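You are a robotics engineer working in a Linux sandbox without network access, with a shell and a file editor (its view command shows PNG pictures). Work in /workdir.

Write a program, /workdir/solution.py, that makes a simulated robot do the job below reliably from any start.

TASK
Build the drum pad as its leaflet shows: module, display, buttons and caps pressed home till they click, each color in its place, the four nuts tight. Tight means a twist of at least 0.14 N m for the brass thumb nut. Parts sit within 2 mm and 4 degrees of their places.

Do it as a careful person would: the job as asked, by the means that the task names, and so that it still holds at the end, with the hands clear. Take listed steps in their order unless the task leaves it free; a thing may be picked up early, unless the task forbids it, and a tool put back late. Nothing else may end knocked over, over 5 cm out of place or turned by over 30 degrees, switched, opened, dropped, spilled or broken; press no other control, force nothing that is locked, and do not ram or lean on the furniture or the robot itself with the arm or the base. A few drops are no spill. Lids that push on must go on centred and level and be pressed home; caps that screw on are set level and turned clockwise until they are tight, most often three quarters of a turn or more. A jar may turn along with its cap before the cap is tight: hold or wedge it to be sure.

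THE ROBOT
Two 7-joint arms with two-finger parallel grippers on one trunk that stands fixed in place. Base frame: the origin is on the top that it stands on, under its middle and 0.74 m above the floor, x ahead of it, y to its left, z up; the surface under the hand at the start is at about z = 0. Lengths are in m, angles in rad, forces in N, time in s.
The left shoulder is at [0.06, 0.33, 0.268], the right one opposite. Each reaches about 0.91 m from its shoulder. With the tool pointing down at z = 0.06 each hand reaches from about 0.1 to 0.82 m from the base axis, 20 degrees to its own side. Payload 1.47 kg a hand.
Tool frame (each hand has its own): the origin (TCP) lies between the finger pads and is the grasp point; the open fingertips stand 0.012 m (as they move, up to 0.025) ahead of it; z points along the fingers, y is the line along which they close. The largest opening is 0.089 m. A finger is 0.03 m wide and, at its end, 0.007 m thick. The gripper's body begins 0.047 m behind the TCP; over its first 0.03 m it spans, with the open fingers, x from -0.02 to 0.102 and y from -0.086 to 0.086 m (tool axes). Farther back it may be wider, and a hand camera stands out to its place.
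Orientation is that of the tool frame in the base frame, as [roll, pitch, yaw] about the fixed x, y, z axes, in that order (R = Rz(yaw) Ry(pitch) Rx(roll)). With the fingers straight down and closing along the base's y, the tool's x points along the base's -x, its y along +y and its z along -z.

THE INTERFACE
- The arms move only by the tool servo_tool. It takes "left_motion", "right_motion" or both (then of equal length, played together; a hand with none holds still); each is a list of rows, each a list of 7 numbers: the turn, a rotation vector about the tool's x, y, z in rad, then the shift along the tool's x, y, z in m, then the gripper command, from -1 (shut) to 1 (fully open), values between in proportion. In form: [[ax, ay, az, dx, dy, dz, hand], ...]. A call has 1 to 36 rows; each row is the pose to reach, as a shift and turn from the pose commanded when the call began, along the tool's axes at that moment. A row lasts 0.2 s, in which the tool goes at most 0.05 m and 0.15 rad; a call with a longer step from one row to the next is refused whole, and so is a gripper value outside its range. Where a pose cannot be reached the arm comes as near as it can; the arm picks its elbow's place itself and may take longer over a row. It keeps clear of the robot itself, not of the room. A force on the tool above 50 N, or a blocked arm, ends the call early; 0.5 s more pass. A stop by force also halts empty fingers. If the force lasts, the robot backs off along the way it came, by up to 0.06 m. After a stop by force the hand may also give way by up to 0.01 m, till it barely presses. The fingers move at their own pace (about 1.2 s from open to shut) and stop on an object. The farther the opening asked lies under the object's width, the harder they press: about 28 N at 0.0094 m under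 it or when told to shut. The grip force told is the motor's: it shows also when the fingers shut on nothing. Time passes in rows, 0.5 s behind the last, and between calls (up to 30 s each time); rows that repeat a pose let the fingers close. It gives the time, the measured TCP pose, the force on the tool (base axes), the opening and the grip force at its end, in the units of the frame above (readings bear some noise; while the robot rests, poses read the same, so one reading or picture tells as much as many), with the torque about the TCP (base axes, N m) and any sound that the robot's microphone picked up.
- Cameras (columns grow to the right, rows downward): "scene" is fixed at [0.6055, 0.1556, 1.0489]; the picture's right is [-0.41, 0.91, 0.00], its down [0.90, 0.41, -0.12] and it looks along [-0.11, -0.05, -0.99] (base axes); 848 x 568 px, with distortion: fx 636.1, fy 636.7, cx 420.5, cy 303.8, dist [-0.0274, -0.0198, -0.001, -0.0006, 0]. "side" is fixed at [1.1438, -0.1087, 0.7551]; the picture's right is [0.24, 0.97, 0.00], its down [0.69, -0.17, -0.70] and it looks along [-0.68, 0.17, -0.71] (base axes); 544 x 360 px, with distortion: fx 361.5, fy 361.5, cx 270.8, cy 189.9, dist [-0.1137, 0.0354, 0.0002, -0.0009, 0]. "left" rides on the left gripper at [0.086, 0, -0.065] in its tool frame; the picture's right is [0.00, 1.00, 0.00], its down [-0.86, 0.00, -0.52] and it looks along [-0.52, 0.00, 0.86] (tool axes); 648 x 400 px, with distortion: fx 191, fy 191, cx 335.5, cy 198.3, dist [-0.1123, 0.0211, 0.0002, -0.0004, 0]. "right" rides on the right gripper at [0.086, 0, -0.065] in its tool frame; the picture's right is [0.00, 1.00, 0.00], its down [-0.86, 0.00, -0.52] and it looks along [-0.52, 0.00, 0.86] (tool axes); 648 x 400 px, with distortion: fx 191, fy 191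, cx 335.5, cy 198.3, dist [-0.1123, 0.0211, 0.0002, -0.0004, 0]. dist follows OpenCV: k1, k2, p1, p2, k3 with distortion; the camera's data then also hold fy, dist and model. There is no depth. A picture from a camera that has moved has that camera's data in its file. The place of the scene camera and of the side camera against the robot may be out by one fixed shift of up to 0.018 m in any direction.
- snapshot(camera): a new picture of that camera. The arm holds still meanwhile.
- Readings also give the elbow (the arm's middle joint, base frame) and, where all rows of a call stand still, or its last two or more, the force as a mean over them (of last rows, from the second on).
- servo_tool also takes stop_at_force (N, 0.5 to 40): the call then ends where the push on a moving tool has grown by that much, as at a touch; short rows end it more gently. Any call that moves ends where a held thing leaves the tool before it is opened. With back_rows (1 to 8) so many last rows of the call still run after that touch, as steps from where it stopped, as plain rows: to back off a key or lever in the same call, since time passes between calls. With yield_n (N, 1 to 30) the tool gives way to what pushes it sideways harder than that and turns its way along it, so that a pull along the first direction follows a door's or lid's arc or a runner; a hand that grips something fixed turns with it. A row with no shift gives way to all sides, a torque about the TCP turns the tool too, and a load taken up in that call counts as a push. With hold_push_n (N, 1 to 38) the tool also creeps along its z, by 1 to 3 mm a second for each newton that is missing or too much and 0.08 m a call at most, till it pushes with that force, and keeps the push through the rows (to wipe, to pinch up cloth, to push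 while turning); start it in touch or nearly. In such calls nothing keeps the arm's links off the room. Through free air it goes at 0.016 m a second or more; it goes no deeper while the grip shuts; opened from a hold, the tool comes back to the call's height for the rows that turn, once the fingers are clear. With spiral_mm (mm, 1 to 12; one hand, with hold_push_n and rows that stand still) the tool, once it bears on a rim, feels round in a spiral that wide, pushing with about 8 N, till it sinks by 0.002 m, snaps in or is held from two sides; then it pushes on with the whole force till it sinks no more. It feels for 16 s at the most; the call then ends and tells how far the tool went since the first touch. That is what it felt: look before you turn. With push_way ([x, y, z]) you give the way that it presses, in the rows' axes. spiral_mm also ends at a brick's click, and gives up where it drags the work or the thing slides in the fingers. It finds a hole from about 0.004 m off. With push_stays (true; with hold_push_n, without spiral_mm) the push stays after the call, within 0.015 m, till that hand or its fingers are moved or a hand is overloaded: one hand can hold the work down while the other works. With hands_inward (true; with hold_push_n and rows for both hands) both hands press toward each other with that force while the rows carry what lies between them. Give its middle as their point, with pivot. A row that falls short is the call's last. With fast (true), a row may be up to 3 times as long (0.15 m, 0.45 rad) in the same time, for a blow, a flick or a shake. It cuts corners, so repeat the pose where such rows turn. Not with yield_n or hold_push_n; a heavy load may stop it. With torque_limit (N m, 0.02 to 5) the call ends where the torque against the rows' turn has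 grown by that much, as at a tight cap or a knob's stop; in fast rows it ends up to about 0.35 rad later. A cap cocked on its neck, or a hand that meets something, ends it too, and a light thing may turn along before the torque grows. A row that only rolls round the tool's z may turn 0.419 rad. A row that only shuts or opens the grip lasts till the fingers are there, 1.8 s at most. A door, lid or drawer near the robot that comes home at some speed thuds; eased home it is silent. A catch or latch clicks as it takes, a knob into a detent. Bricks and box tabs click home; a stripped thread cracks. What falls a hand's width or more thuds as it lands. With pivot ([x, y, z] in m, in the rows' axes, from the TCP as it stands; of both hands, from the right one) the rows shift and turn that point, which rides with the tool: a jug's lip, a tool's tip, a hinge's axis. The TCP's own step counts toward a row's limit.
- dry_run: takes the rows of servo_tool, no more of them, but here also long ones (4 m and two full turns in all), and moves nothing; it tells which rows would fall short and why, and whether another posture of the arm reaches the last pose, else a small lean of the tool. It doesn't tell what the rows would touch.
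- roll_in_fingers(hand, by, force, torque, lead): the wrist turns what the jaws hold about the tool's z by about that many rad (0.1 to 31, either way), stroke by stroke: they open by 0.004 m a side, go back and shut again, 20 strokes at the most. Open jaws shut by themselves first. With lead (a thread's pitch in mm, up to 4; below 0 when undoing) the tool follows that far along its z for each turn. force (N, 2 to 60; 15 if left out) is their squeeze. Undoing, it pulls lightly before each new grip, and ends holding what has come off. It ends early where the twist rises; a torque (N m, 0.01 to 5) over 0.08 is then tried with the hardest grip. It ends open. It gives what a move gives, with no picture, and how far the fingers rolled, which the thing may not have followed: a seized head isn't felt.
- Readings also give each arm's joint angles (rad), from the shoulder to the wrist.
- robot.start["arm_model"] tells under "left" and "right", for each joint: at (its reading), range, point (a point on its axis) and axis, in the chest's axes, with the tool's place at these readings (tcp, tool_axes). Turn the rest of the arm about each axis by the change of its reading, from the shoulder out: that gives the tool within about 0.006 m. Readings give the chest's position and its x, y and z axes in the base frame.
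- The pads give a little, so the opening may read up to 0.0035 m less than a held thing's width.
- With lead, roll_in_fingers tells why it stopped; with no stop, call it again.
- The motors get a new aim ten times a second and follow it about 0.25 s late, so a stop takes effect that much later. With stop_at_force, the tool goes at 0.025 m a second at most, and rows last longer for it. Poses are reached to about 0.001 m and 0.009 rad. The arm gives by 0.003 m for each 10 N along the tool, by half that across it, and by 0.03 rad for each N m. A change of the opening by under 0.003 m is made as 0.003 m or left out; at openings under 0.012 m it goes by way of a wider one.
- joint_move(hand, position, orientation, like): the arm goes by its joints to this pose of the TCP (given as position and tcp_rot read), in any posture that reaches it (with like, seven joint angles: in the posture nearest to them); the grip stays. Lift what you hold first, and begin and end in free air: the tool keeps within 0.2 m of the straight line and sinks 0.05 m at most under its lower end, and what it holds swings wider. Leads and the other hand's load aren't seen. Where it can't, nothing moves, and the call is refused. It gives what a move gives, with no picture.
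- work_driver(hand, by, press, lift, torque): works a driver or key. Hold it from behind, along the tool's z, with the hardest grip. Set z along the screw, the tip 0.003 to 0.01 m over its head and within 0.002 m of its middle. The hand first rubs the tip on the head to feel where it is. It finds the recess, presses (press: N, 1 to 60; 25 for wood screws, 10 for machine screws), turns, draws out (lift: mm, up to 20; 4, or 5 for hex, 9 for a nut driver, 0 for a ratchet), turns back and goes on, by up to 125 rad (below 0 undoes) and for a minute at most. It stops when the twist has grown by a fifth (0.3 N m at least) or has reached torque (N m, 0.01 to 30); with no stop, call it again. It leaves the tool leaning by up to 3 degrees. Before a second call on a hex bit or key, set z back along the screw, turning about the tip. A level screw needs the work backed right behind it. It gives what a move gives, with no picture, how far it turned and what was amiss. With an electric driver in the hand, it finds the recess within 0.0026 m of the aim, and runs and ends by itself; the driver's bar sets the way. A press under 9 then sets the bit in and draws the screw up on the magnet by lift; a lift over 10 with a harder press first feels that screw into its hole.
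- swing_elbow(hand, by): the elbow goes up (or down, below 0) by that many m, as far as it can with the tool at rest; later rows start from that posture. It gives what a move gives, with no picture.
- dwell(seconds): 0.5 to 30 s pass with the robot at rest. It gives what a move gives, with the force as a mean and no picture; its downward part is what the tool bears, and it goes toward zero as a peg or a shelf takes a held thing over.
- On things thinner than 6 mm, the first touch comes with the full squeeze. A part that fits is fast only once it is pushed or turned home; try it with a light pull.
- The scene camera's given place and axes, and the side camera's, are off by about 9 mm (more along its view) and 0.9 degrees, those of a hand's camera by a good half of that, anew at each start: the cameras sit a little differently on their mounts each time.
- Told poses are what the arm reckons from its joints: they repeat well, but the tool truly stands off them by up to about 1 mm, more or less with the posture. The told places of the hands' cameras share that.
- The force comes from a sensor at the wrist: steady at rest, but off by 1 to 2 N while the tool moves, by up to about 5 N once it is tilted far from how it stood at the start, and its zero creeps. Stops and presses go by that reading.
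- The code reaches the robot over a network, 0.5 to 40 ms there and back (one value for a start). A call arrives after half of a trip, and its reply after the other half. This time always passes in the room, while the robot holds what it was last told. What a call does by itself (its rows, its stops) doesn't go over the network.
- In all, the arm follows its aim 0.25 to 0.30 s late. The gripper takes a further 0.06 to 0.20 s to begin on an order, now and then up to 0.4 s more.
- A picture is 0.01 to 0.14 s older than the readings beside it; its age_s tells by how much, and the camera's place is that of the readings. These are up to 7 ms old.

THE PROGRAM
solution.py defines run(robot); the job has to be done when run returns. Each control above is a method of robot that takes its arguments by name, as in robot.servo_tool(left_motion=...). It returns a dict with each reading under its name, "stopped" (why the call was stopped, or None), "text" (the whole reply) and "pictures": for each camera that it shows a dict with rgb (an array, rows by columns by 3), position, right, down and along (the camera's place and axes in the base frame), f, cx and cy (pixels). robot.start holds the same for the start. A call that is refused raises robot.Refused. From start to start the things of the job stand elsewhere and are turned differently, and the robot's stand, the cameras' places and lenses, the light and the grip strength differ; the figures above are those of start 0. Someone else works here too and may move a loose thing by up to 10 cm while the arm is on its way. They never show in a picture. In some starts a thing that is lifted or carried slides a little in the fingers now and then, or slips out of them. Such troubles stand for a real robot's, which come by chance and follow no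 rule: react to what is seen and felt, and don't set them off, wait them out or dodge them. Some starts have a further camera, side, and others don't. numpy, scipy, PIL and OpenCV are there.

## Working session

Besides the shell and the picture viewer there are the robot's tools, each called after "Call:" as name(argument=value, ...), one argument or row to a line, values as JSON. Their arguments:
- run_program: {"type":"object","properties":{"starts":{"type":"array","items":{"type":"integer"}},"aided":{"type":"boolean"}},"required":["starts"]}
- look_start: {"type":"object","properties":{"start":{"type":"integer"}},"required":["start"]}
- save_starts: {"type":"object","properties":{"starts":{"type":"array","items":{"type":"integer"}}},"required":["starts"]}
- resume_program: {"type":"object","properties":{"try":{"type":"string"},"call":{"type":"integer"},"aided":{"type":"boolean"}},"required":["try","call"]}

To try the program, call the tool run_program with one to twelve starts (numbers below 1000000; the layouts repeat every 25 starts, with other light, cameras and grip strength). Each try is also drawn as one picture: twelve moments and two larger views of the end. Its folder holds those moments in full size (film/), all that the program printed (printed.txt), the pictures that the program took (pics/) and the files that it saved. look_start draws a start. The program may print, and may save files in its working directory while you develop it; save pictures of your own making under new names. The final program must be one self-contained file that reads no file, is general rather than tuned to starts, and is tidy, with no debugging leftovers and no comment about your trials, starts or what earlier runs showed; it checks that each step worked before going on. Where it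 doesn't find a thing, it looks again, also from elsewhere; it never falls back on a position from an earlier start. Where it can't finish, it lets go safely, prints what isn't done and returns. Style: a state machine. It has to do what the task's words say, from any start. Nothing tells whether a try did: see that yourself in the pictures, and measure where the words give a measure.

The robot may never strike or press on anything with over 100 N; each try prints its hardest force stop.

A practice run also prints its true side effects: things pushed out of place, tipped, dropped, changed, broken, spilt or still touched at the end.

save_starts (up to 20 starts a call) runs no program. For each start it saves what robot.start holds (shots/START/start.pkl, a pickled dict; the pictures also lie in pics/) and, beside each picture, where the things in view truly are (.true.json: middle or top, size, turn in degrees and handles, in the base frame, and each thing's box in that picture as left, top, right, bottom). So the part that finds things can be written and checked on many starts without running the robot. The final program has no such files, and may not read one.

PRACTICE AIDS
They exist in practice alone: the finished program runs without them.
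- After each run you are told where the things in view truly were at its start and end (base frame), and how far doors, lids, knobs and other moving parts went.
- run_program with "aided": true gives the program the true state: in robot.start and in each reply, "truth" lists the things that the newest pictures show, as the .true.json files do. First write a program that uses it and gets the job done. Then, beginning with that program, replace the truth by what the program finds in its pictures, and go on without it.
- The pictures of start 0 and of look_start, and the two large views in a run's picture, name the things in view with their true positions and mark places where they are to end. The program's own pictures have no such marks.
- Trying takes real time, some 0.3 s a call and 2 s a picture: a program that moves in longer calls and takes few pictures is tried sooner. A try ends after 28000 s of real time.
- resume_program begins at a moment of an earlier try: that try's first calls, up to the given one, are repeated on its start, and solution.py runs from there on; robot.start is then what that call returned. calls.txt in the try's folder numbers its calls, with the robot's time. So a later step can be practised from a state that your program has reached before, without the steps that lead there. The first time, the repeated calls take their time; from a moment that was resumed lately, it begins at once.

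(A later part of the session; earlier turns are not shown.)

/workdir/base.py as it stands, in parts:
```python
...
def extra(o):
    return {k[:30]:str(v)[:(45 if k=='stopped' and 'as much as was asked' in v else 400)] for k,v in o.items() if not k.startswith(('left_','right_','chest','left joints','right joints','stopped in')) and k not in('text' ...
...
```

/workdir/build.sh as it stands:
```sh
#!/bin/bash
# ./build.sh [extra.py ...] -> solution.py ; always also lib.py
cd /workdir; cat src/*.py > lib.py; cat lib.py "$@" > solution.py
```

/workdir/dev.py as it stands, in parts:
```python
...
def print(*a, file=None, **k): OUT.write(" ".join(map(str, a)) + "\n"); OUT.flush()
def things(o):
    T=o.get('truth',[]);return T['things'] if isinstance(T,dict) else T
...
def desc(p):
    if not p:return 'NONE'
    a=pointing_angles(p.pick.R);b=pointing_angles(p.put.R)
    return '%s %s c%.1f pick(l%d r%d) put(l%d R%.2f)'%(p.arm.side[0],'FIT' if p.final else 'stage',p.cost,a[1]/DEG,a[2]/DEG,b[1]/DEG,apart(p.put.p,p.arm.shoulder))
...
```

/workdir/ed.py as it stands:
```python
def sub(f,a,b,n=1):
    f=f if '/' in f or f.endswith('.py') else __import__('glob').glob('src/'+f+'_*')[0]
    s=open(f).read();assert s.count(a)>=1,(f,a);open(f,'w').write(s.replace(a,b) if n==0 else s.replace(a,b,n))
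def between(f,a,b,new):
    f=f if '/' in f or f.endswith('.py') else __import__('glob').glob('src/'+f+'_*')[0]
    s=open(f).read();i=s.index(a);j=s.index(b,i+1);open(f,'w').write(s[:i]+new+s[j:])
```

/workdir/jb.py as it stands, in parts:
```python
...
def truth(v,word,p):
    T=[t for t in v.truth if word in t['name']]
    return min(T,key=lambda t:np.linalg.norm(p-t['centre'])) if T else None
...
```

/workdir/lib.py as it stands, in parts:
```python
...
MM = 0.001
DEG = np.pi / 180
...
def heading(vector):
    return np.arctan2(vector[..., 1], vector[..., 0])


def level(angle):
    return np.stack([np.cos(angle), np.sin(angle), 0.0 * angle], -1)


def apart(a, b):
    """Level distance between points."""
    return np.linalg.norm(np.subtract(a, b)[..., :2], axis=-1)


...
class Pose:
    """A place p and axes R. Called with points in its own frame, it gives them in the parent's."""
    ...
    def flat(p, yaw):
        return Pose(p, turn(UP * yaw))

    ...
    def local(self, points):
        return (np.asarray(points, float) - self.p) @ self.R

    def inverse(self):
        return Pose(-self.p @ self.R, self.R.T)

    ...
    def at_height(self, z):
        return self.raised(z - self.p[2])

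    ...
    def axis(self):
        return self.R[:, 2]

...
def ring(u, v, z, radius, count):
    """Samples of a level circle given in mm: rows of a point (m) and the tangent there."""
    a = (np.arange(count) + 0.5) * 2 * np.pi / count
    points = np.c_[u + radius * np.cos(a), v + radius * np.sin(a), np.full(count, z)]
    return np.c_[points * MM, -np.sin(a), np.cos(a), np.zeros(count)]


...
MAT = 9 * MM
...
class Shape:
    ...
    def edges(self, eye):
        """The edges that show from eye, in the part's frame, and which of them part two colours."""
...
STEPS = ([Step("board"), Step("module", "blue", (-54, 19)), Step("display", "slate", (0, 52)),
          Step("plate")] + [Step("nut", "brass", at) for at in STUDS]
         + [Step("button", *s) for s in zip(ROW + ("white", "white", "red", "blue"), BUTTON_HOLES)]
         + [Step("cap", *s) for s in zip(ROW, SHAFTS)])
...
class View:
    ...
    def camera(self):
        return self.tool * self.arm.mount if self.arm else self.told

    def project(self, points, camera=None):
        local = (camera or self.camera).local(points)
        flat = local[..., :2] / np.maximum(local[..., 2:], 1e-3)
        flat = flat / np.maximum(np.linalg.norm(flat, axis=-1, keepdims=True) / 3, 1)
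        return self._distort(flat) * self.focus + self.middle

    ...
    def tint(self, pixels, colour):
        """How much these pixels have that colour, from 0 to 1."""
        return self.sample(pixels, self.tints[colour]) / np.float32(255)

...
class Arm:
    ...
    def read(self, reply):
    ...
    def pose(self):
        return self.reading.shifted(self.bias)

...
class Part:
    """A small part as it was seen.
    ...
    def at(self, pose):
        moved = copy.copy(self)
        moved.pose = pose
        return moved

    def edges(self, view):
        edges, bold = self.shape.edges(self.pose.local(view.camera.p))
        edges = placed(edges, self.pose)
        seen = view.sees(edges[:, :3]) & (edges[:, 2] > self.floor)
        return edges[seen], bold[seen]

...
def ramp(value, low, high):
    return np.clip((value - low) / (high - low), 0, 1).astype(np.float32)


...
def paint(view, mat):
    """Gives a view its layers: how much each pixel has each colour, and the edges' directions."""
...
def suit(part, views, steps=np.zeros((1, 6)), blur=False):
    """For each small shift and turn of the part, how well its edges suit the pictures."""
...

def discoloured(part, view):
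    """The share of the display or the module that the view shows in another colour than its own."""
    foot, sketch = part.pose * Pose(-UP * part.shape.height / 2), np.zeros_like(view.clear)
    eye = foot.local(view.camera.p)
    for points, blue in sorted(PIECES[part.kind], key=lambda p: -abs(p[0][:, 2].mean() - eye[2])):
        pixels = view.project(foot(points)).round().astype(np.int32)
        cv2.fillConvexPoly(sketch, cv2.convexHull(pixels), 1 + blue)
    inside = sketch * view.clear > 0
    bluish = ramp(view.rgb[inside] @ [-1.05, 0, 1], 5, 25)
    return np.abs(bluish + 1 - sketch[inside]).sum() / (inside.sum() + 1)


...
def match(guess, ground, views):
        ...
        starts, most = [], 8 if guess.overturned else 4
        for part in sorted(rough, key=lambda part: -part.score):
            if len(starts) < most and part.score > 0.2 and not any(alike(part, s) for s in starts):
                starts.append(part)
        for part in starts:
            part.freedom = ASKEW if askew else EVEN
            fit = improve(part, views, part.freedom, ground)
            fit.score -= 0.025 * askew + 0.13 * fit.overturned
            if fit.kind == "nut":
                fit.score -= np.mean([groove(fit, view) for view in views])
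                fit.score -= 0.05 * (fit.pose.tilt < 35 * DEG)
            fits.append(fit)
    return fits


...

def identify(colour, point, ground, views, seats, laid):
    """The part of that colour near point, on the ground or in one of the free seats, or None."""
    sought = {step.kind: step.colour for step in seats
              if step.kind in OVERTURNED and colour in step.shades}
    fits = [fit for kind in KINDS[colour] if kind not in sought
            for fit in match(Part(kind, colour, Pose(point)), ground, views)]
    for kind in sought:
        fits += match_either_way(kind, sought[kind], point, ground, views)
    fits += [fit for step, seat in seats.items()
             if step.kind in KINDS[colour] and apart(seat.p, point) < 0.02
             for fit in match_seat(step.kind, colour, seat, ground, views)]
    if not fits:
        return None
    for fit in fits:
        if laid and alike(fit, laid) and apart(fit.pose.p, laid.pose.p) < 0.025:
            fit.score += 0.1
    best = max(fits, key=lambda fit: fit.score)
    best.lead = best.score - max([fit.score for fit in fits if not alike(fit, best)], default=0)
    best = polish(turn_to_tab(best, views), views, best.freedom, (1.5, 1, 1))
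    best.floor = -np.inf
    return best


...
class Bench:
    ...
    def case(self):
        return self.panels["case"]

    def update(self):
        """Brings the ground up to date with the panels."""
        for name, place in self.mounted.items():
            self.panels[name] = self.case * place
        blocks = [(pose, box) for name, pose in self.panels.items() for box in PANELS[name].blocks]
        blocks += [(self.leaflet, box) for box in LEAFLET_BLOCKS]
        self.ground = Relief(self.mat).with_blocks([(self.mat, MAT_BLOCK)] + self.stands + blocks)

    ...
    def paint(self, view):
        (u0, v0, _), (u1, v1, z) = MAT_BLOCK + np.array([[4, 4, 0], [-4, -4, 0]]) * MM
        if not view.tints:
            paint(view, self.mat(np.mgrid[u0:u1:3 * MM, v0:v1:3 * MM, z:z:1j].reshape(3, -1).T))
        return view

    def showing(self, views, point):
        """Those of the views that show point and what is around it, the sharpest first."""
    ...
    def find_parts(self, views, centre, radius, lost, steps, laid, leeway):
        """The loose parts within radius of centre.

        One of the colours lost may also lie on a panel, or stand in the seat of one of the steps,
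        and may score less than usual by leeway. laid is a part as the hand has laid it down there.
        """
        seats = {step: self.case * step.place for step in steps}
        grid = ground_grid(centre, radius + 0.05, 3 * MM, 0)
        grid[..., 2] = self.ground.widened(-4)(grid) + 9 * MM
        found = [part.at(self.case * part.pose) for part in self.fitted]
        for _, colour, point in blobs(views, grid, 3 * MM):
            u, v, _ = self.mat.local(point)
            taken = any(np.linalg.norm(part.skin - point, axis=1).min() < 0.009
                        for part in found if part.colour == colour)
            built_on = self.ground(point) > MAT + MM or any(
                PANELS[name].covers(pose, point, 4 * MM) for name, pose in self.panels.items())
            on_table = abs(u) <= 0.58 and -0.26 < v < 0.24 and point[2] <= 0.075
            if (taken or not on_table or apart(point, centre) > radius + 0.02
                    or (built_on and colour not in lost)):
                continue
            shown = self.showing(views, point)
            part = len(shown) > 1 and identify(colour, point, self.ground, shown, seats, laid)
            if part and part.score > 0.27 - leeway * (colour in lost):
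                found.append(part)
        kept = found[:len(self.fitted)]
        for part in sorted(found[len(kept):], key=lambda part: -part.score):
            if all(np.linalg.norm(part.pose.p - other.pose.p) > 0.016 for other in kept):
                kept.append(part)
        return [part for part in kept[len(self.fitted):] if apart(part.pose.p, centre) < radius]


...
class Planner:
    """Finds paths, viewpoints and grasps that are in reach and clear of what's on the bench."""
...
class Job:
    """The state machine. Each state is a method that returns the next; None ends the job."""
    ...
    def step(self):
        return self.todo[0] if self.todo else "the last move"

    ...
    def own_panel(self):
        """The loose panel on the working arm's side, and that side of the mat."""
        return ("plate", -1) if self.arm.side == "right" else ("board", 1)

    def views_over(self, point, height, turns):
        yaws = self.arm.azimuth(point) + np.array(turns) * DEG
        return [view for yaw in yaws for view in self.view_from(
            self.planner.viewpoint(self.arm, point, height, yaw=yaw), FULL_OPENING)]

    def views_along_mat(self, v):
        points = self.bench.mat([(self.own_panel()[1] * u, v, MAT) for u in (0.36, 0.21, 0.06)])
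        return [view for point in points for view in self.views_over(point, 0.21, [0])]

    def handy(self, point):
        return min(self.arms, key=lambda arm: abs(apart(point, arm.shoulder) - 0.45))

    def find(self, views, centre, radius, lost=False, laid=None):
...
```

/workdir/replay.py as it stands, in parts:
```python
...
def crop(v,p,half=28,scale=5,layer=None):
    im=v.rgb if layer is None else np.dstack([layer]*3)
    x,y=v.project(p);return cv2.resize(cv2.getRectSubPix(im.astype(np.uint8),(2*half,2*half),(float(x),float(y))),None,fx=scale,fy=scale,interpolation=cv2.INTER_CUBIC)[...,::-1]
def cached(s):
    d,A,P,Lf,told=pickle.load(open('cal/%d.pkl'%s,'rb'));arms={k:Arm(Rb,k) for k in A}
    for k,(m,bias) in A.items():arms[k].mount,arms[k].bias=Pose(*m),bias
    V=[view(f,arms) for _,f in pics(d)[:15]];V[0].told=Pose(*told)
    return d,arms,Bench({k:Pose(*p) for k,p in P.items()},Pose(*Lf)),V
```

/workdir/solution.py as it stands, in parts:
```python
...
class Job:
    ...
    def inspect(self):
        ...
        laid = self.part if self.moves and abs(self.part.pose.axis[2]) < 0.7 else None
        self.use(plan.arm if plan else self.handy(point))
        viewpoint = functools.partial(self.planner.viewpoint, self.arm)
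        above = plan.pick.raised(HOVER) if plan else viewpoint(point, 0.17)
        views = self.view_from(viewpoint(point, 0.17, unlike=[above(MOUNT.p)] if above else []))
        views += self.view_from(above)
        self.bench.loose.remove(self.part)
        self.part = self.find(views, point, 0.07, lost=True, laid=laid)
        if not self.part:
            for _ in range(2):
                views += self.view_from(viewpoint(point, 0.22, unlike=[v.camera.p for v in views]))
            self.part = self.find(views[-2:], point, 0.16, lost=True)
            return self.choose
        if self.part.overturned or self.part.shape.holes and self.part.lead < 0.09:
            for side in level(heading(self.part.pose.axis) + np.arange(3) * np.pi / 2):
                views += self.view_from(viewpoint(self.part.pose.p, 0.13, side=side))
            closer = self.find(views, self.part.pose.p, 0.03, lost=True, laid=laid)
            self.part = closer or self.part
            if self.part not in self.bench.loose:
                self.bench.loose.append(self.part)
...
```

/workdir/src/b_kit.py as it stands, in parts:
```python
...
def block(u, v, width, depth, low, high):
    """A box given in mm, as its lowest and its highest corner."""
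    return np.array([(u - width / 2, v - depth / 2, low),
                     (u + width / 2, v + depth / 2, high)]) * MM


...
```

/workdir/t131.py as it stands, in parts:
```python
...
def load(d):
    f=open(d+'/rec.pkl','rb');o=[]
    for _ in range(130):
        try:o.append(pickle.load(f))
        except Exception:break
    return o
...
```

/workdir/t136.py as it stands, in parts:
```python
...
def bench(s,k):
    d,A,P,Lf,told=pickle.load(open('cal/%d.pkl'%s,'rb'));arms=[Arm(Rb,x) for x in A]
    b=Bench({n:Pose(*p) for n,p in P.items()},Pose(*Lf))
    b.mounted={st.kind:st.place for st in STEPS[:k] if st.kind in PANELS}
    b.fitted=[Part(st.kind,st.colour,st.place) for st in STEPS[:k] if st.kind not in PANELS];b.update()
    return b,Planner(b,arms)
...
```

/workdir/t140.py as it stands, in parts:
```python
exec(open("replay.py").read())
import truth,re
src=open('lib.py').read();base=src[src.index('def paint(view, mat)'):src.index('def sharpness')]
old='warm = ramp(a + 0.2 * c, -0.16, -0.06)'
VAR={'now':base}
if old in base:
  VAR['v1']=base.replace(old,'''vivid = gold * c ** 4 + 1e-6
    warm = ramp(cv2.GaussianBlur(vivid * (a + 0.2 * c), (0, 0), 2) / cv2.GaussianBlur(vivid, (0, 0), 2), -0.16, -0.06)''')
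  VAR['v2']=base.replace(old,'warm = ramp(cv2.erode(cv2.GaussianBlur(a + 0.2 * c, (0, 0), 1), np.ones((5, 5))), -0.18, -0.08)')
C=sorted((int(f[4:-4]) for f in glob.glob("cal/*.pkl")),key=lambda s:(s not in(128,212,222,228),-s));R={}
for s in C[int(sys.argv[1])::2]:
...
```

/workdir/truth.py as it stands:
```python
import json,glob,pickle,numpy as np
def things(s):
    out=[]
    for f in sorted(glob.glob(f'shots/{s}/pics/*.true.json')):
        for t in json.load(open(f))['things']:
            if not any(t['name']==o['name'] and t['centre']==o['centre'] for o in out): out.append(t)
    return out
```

```bash
cd /workdir && pkill -f t140.py; cat > p1.py <<'EOF'
from ed import *
sub('e','''    warm = ramp(a + 0.2 * c, -0.16, -0.06)
''','''    vivid = gold * c ** 4 + 1e-6
    hue, weight = (cv2.GaussianBlur(x, (0, 0), 2) for x in (vivid * (a + 0.2 * c), vivid))
    warm = ramp(hue / weight, -0.16, -0.06)
''')
EOF
python3 p1.py; cat src/*.py > lib.py; cat > t142.py <<'EOF'
exec(open("replay.py").read());import truth
rows=[]
for s,p in((128,(.65,.27,.022)),(228,(.65,.27,.022))):
    d,arms,b,V=cached(s);V=[b.paint(v) for v in V];p=np.array(p);sh=b.showing(V,p)
    part=identify('yellow',p,b.ground,sh,{},None);print(part.kind,part.score,part.pose.p,part.pose.axis,[round(float(suit(part,[v])[0]),2) for v in sh])
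    r=[]
    for v in sh:
        im=crop(v,p,30,6).copy();e,bold=part.edges(v)
        for q,k in zip((v.project(e[:,:3])-v.project(p)+29.5+.5)*6,bold):cv2.circle(im,tuple(q.astype(int)),2,(255,0,0) if k else(0,0,255),-1)
        r.append(im)
    rows.append(np.hstack(r+[0*r[0]]*(5-len(r))))
for s in(118,):
    d,arms,b,V=cached(s);V=[b.paint(v) for v in V];F=b.find_parts(V,b.case.p,.62,(),[],None,0)
    for t in truth.things(s%25):
        p=np.array(t['centre'])
        if 'nut' in t['name'] and not any(apart(f.pose.p,p)<.01 for f in F):
            sh=b.showing(V,p);print(t,b.case.local(p),len(sh));r=[crop(v,p,30,6) for v in sh];rows.append(np.hstack(r+[0*r[0]]*(5-len(r))))
cv2.imwrite('v/a.png',np.vstack(rows))
EOF
OMP_NUM_THREADS=1 python3 t142.py
```

```text
button 0.4778746351932058 [0.64898322 0.27060314 0.02250748] [-0.98873713 -0.1076424   0.10398075] [0.5, 0.31, 0.46, 0.78, 0.44]
button 0.506389217945392 [0.64828906 0.27034465 0.02290471] [-0.99181605 -0.1022681   0.07643402] [0.55, 0.35, 0.41, 0.88]
{'name': 'brass thumb nut', 'centre': [0.7, -0.093, 0.007], 'size': [0.02, 0.02, 0.013], 'yaw': -69.0, 'tilt': 180, 'foot_top_z': [0.0, 0.013]} [ 0.01653777 -0.21575364 -0.042     ] 5
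```

View /workdir/v/a.png

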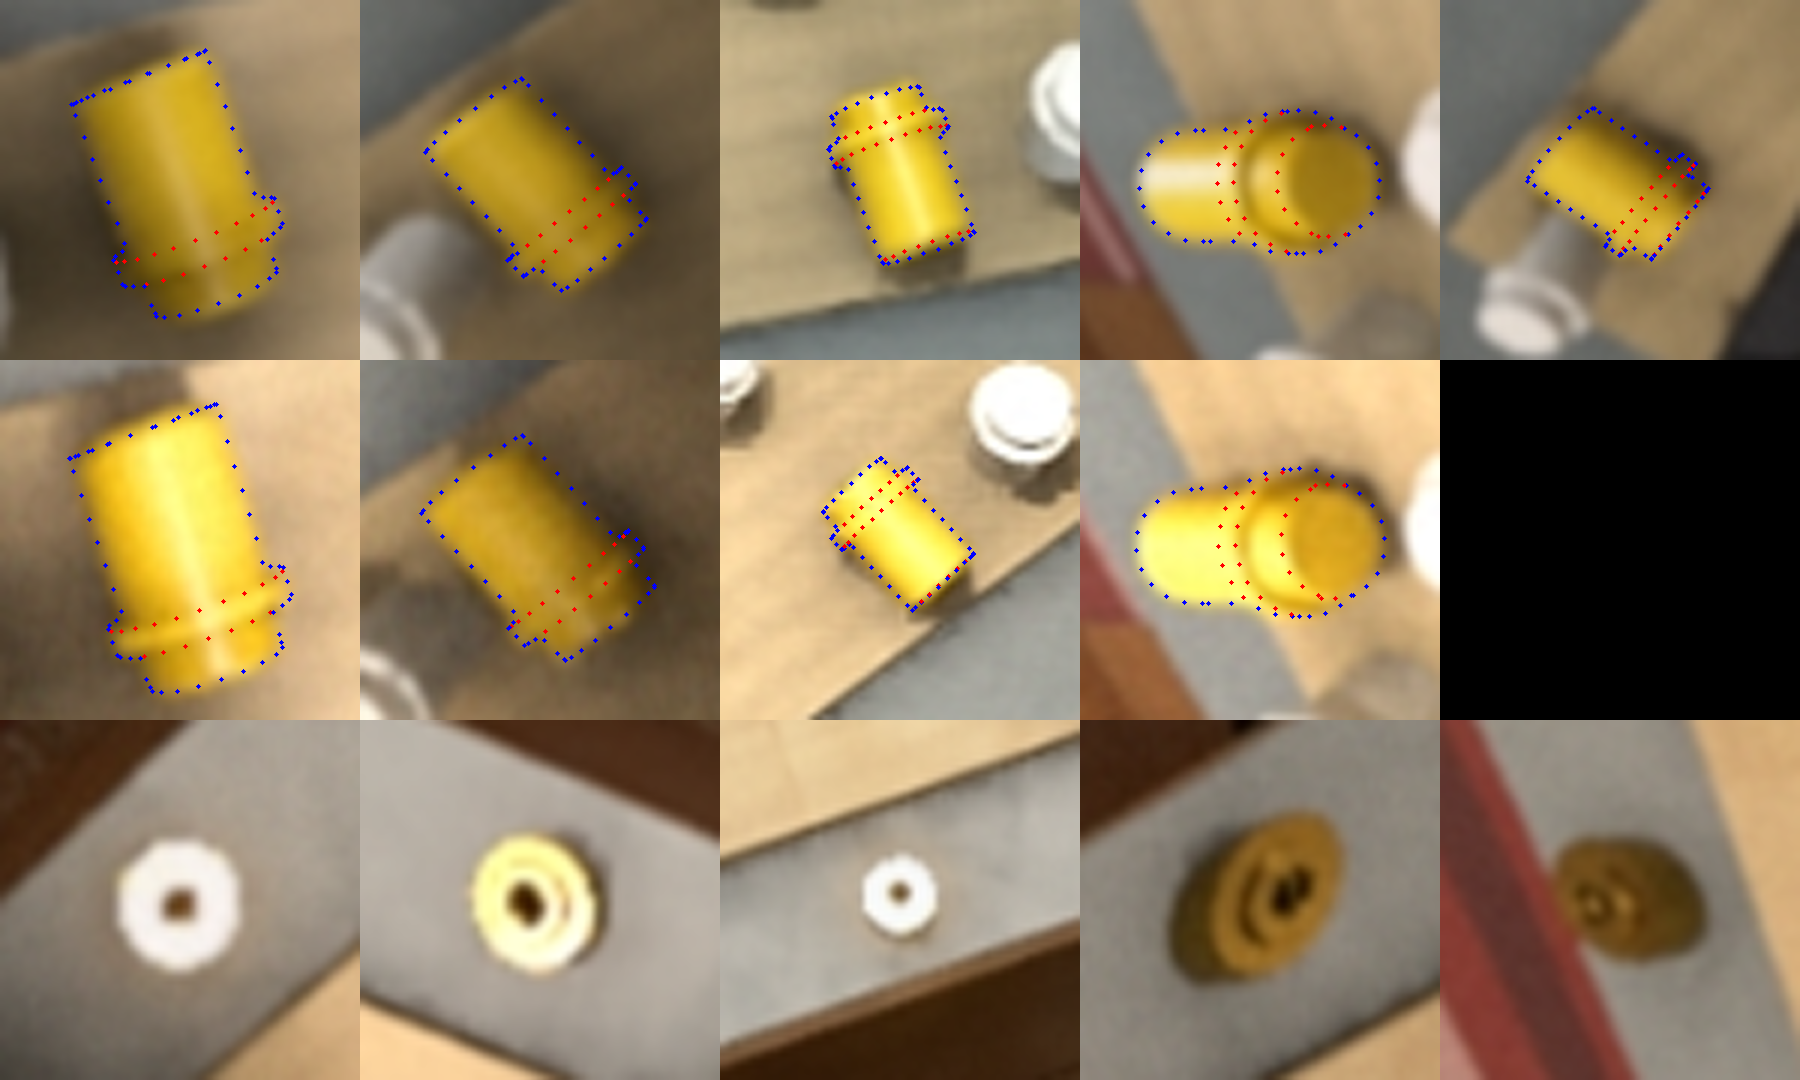

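```bash
cd /workdir && cat > p1.py <<'EOF'
from ed import *
sub('e','''def discoloured(part, view):''','''def spill(part, view):
    """How much a cap's colour goes on around it, as it does if it is a piece of a larger part."""
    beyond = part.pose.p + ring(0, 0, 0, 16, 16)[:, :3] @ view.camera.R.T
    return view.tint(view.project(beyond), part.tint).mean()


def discoloured(part, view):''')
sub('e','''            if fit.kind == "nut":
''','''            if fit.kind == "cap":
                fit.score -= 0.7 * min(spill(fit, view) for view in views)
            if fit.kind == "nut":
''')
sub('h','''    def views_along_mat(self, v):
        points = self.bench.mat([(self.own_panel()[1] * u, v, MAT) for u in (0.36, 0.21, 0.06)])
        return [view for point in points for view in self.views_over(point, 0.21, [0])]
''','''    def views_along_mat(self, v):
        """Views of the working arm's side. After each search in vain they are taken differently."""
        turned, aside = ((0, 0), (70, 0.05), (-70, -0.04))[self.misses % 3]
        points = [(self.own_panel()[1] * (u + aside), v, MAT) for u in (0.36, 0.21, 0.06)]
        return [view for point in self.bench.mat(points)
                for view in self.views_over(point, 0.21, [turned])]
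''')
EOF
python3 p1.py; cat src/*.py > lib.py; awk 'length>100' src/*.py; cat > t143.py <<'EOF'
exec(open("replay.py").read());import truth
C=sorted((int(f[4:-4]) for f in glob.glob("cal/*.pkl")),key=lambda s:(s not in(128,212,222,228,217,123),-s));R={}
m0=match
def match(guess,ground,views):
    F=m0(guess,ground,views)
    if F:f=max(F,key=lambda f:f.score);rows.append((f.kind,f.colour,float(f.score),f.pose.p))
    return F
for s in C[int(sys.argv[1])::2]:
    d,arms,b,V=cached(s);V=[b.paint(v) for v in V];rows=[]
    F=b.find_parts(V,b.case.p,.62,(),[],None,0)
    R[s]=([(p.kind,p.colour,float(p.score),float(p.lead),p.pose.p,p.pose.tilt) for p in F],rows)
    pickle.dump(R,open('o143_%s.pkl'%sys.argv[1],'wb'))
EOF
cat > t144.py <<'EOF'
import pickle,numpy as np,collections,sys,truth
from lib import STEPS,apart
R={};[R.update(pickle.load(open('o143_%d.pkl'%k,'rb'))) for k in(0,1)];print(len(R))
S=collections.defaultdict(list);M=collections.defaultdict(list);low=[];extra=[];wrong=[]
for d,(F,rows) in R.items():
    W=[(s.kind,s.colour) for s in STEPS if s.colour];T=truth.things(d%25)
    for k,c,sc,lead,p,tilt in sorted(F,key=lambda x:-x[2]):
        if (k,c) in W:
            W.remove((k,c));S[k,c].append((sc,d));t=min(T,key=lambda t:apart(np.array(t['centre']),p));e=apart(np.array(t['centre']),p)
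            if (k=='cap' and e<.015) or k!='cap' and (e>.008 or k not in t['name']):wrong.append((d,k,c,t['name'],round(e,3)))
            for k2,c2,s2,p2 in rows:
                if k2!=k and apart(p,p2)<.016:M[k,k2].append((sc-s2,d,c))
        else:extra.append((d,k,c,round(sc,2)))
    low+=[(d,k,c,'MISSING') for k,c in W]
print(' '.join('%s %s %.2f(%d)/%.2f;'%(c[:3],k[:3],*min(v),np.median([x[0] for x in v])) for (k,c),v in sorted(S.items())))
for k,v in sorted(M.items()):print(k,' '.join('%.2f(%d %s)'%x for x in sorted(set(v))[:4]))
print('missing',low);print('extra',extra);print('wrong',wrong)
EOF
export OMP_NUM_THREADS=1; rm -f done143; nohup sh -c 'python3 t143.py 0 > o1.txt 2>&1 & python3 t143.py 1 > o2.txt 2>&1; wait; touch done143' >/dev/null 2>&1 &
cd /workdir
cat e4.py; cat e2.py; sleep 300; python3 t144.py
```

```text
def PREP(job):
    rng=np.random.default_rng(int(abs(job.robot.start['left_position'][0]*1e4+job.robot.start['pictures']['scene']['f']*100)))
    job.todo=[job.todo[0],job.todo[2],job.todo[1]]+job.todo[3:];left={'display':DROPS,'module':DROPS};f=Job.fit_part
    def fit_part(job):
        k=job.step.kind;arm=job.arm
        if not left[k]:return f(job)
        left[k]-=1;job.setbacks=job.states=job.moves=0
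        held=job.part.at(job.held);plan=job.planner.set_aside(arm,held,job.width+2*GAP);p=(plan.put*job.held).p;rel=job.bench.obstacles()
        for _ in range(200):
            R=pointing(rng.uniform(-3,3),rng.uniform(30,80)*DEG,rng.uniform(-75,75)*DEG)
            goal=Pose(p-R@job.held.p,R).raised(rng.uniform(.03,.06));T=Poses.of(goal)
            if hand_room(rel,T.raised(-.01),.05)[0]>=8 and job.planner.strain(arm,T,rel)[0]<3:break
        else:goal=plan.put.raised(.05)
        job.travel(goal);job.held=None;arm.open_to(0.06);arm.lift(.05)
        job.part=job.part.at(Pose.flat(p,0).at_height(MAT+.01));job.bench.loose.append(job.part)
        o=job.robot.snapshot(camera=arm.side)
        log('DROP',k,[(t['centre'],t['tilt'],t['yaw']) for t in things(o) if k in t['name']]);return job.choose
    Job.fit_part=fit_part
    g=Job.finish
    def finish(job):
        g(job)
        if job.step.kind=='display':
            log('SKIPPED',job.todo.pop(0));job.setbacks=job.states=job.moves=0;job.part=None;return job.choose
    Job.finish=finish
DROPS=2
STOP=lambda job,name: job.robot.clock>1100 or job.step.kind=='plate' 
RESUME='/workdir/runs/036_start223/st/71_search.pkl'
STOP=lambda job,name: job.robot.clock>1300 or job.step.kind=='display'
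14
blu but 0.44(212)/0.62; gre but 0.51(212)/0.69; red but 0.54(224)/0.66; whi but 0.35(224)/0.61; yel but 0.41(212)/0.62; blu cap 0.51(224)/0.81; gre cap 0.66(217)/0.79; red cap 0.61(223)/0.76; yel cap 0.62(222)/0.75; sla dis 0.41(123)/0.50; blu mod 0.54(220)/0.70; bra nut 0.34(222)/0.65;
('button', 'cap') 0.25(212 yellow) 0.25(123 green) 0.26(128 blue) 0.26(128 yellow)
('button', 'display') 0.19(123 blue) 0.19(128 blue) 0.20(226 blue) 0.20(123 blue)
('button', 'module') 0.16(123 blue) 0.21(223 blue) 0.23(123 blue) 0.24(224 blue)
('button', 'nut') 0.23(228 yellow) 0.28(217 yellow) 0.44(224 yellow) 0.50(250 yellow)
('cap', 'button') 0.34(226 blue) 0.35(242 yellow) 0.37(123 blue) 0.40(223 blue)
('cap', 'display') 0.42(123 blue) 0.44(226 blue) 0.47(223 blue) 0.57(217 blue)
('cap', 'module') 0.44(123 blue) 0.47(222 blue) 0.50(226 blue) 0.50(223 blue)
('cap', 'nut') 0.24(222 yellow) 0.35(223 yellow) 0.37(250 yellow) 0.39(221 yellow)
('display', 'button') 0.06(123 slate) 0.08(225 slate) 0.08(250 slate) 0.08(123 slate)
('display', 'cap') 0.26(225 slate) 0.26(250 slate) 0.27(128 slate) 0.28(228 slate)
('module', 'button') 0.33(220 blue) 0.38(228 blue) 0.38(222 blue) 0.40(221 blue)
('module', 'cap') 0.30(221 blue) 0.31(228 blue) 0.33(222 blue) 0.33(224 blue)
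('module', 'display') 0.41(228 blue) 0.44(212 blue) 0.48(222 blue) 0.48(128 blue)
('nut', 'cap') 0.14(222 brass) 0.21(221 brass) 0.21(224 brass) 0.26(128 brass)
missing []
extra [(217, 'button', 'white', 0.31), (221, 'button', 'white', 0.34), (212, 'button', 'white', 0.29), (212, 'button', 'white', 0.28), (225, 'button', 'white', 0.29), (225, 'button', 'white', 0.27)]
wrong []
```

```bash
cd /workdir && cat > p1.py <<'EOF'
from ed import *
sub('f','''        and may score less than usual by leeway. laid is a part as the hand has laid it down there.''',
'''        and has leeway added to its score. laid is a part as the hand has laid it down there.''')
sub('f','''            part = len(shown) > 1 and identify(colour, point, self.ground, shown, seats, laid)
            if part and part.score > 0.27 - leeway * (colour in lost):''','''            part = len(shown) > 1 and identify(colour, point, self.ground, shown, seats, laid,
                                               leeway * (colour in lost))
            if part and part.score > 0.27:''')
sub('e','''def identify(colour, point, ground, views, seats, laid):
    """The part of that colour near point, on the ground or in one of the free seats, or None."""''','''def identify(colour, point, ground, views, seats, laid, leeway):
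    """The part of that colour near point, on the ground or in one of the free seats, or None.

    The kind that belongs in those seats has leeway added to its score.
    """''')
sub('e','''    for fit in fits:
        if laid and''','''    for fit in fits:
        fit.score += leeway * any(step.kind == fit.kind for step in seats)
        if laid and''')
EOF
python3 p1.py; cat > e6.py <<'EOF'
def PREP(job):
    job.todo=[STEPS[k] for k in(4,5,6,7,16,17,18,19,8,9,10)];f=Planner.for_part;wall=[]
    def for_part(P,part,step,moves):
        b=P.bench
        if wall:b.stands.remove(wall.pop());b.update()
        if not moves and 50*DEG<part.pose.tilt<130*DEG:
            yaw=heading(part.pose.axis)+(45 if len(job.todo)%2 else 140)*DEG;e=((part.skin-part.pose.p)@level(yaw)).max()/MM
            wall.append((Pose.flat(part.pose.p,yaw).at_height(0),block(e+12,0,20,120,0,53)));b.stands.append(wall[0]);b.update()
        return f(P,part,step,moves)
    Planner.for_part=for_part
    c=Planner.clearing
    def clearing(P,part):
        L=P.bench.loose;P.bench.loose=[q for q in L if q is part or apart(q.pose.p,part.pose.p)>.055];o=c(P,part);P.bench.loose=L
        log('ANYHOW',desc(o[1]),o[1] and (o[1].opening/MM,(o[1].pick.local(part.pose.p)/MM).round(),(part.pose.axis@o[1].pick.R).round(2)));return o
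    Planner.clearing=clearing
    g=Job.inspect
    def inspect(job):
        if wall:job.bench.stands.remove(wall.pop());job.bench.update()
        if job.part.pose.tilt<20*DEG and not job.moves or job.part.pose.tilt>150*DEG and not job.moves or job.setbacks>2:return skip
        o=g(job)
        return skip if job.plan and job.moves and job.setbacks==0 else o
    def skip():
        log('SKIP',job.todo[0],job.moves,job.setbacks)
        if job.part in job.bench.loose:job.bench.loose.remove(job.part);job.bench.fitted.append(job.part.at(job.bench.case.inverse()*job.part.pose))
        job.todo.pop(0);job.setbacks=job.states=job.moves=0;job.part=None;return job.choose
    Job.inspect=inspect
STOP=lambda job,name: job.robot.clock>420
EOF
sed -i 's/if wall:b.stands.remove(wall.pop());b.update()/if wall:wall.pop();b.stands.pop();b.update()/; s/if wall:job.bench.stands.remove(wall.pop());job.bench.update()/if wall:wall.pop();job.bench.stands.pop();job.bench.update()/' e6.py
sleep 480; python3 t144.py
```

```text
40
blu but 0.44(212)/0.65; gre but 0.51(212)/0.84; red but 0.54(224)/0.68; whi but 0.35(224)/0.62; yel but 0.41(212)/0.68; blu cap 0.51(224)/0.81; gre cap 0.65(127)/0.79; red cap 0.61(223)/0.78; yel cap 0.61(213)/0.74; sla dis 0.41(210)/0.50; blu mod 0.36(119)/0.71; bra nut 0.34(222)/0.67;
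('button', 'cap') 0.15(206 blue) 0.25(212 yellow) 0.25(123 green) 0.26(128 blue)
('button', 'display') 0.19(123 blue) 0.19(128 blue) 0.20(226 blue) 0.20(123 blue)
('button', 'module') 0.13(206 blue) 0.16(123 blue) 0.21(223 blue) 0.21(121 blue)
('button', 'nut') 0.23(228 yellow) 0.28(217 yellow) 0.33(206 yellow) 0.36(208 yellow)
('cap', 'button') 0.34(226 blue) 0.34(216 blue) 0.35(242 yellow) 0.35(126 blue)
('cap', 'display') 0.42(123 blue) 0.44(216 blue) 0.44(226 blue) 0.44(126 blue)
('cap', 'module') 0.40(216 blue) 0.41(122 blue) 0.44(123 blue) 0.47(222 blue)
('cap', 'nut') 0.20(125 yellow) 0.23(209 yellow) 0.24(222 yellow) 0.28(121 yellow)
('display', 'button') 0.00(211 slate) 0.04(211 slate) 0.06(123 slate) 0.08(225 slate)
('display', 'cap') 0.26(225 slate) 0.26(250 slate) 0.27(125 slate) 0.27(128 slate)
('module', 'button') 0.14(119 blue) 0.14(119 blue) 0.29(206 blue) 0.30(121 blue)
('module', 'cap') 0.11(119 blue) 0.27(208 blue) 0.28(213 blue) 0.28(121 blue)
('module', 'display') 0.34(210 blue) 0.37(210 blue) 0.41(228 blue) 0.42(213 blue)
('nut', 'cap') 0.11(216 brass) 0.14(222 brass) 0.17(204 brass) 0.20(121 brass)
missing [(218, 'nut', 'brass', 'MISSING'), (118, 'nut', 'brass', 'MISSING')]
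extra [(217, 'button', 'white', 0.31), (221, 'button', 'white', 0.34), (214, 'button', 'white', 0.31), (212, 'button', 'white', 0.29), (212, 'button', 'white', 0.28), (225, 'button', 'white', 0.29), (225, 'button', 'white', 0.27), (127, 'button', 'white', 0.27), (118, 'button', 'white', 0.29)]
wrong [(119, 'module', 'blue', 'controller module', np.float64(0.008))]
```

```bash
cd /workdir && pkill -f t143.py; cat src/*.py > lib.py; cat > t145.py <<'EOF'
exec(open("replay.py").read());import truth
rows=[]
for s in(211,123,225):
    d,arms,b,V=cached(s);V=[b.paint(v) for v in V];p=np.array([t['centre'] for t in truth.things(s%25) if 'display' in t['name']][0]);sh=b.showing(V,p)
    part=max(match(Part('button','blue',Pose(p)),b.ground,sh),key=lambda f:f.score);dis=max(match(Part('display','slate',Pose(p)),b.ground,sh),key=lambda f:f.score)
    print(part.score,part.pose.tilt/DEG,dis.score,[round(float(suit(dis,[v])[0]),2) for v in sh],[round(discoloured(dis,v),2) for v in sh])
    r=[]
    for v in sh[:3]:
        im=crop(v,p,30,4).copy();e,bold=part.edges(v)
        for q,k in zip((v.project(e[:,:3])-v.project(p)+30)*4,bold):cv2.circle(im,tuple(q.astype(int)),1,(0,255,255) if k else(0,0,255),-1)
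        r+=[im,crop(v,p,30,4,v.tints['blue'])]
    rows.append(np.hstack(r))
cv2.imwrite('v/a.png',np.vstack(rows))
EOF
OMP_NUM_THREADS=1 python3 t145.py
```

```text
0.38431665107661755 179.99760787616088 0.42530006638042184 [0.24, 0.55, 0.25, 0.58, 0.58] [np.float64(0.13), np.float64(0.14), np.float64(0.2), np.float64(0.14), np.float64(0.08)]
0.3510323818249358 179.9995796831498 0.41164614033015084 [0.2, 0.51, 0.4, 0.48, 0.58] [np.float64(0.14), np.float64(0.17), np.float64(0.18), np.float64(0.13), np.float64(0.15)]
0.34651849338439134 179.9980841195725 0.4241058743124024 [0.47, 0.52, 0.41, 0.24] [np.float64(0.21), np.float64(0.18), np.float64(0.22), np.float64(0.19)]
```

View /workdir/v/a.png

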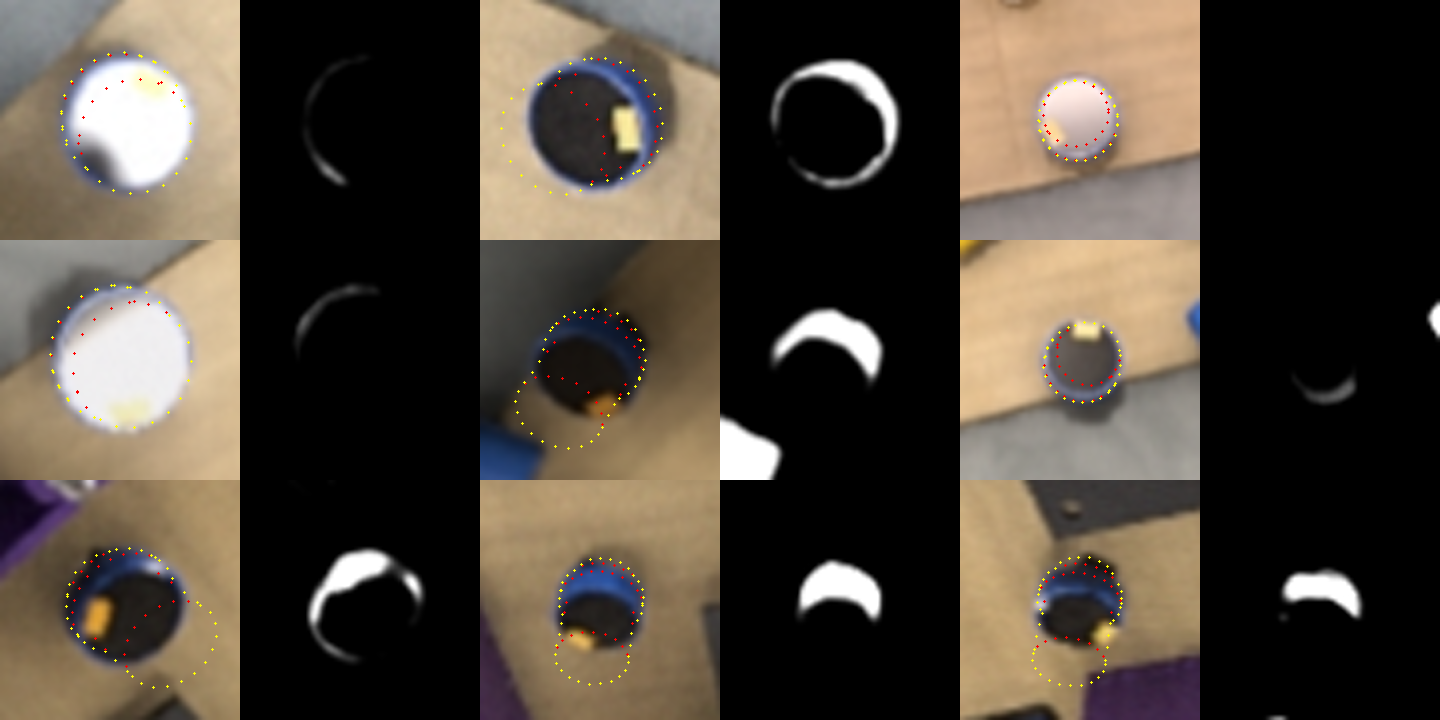

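```bash
cd /workdir && cat > p1.py <<'EOF'
from ed import *
sub('h','''        if not self.part:
            for _ in range(2):
''','''        if not self.part:
            self.misses += 1
            for _ in range(2):
''')
sub('h','After each search in vain they','After each look in vain they')
EOF
python3 p1.py; ./build.sh dev.py e6.py; awk 'length>100' src/*.py; python3 -c "
import os;os.chdir('/tmp');exec(open('/workdir/solution.py').read())"
```

```text
(no output)
```

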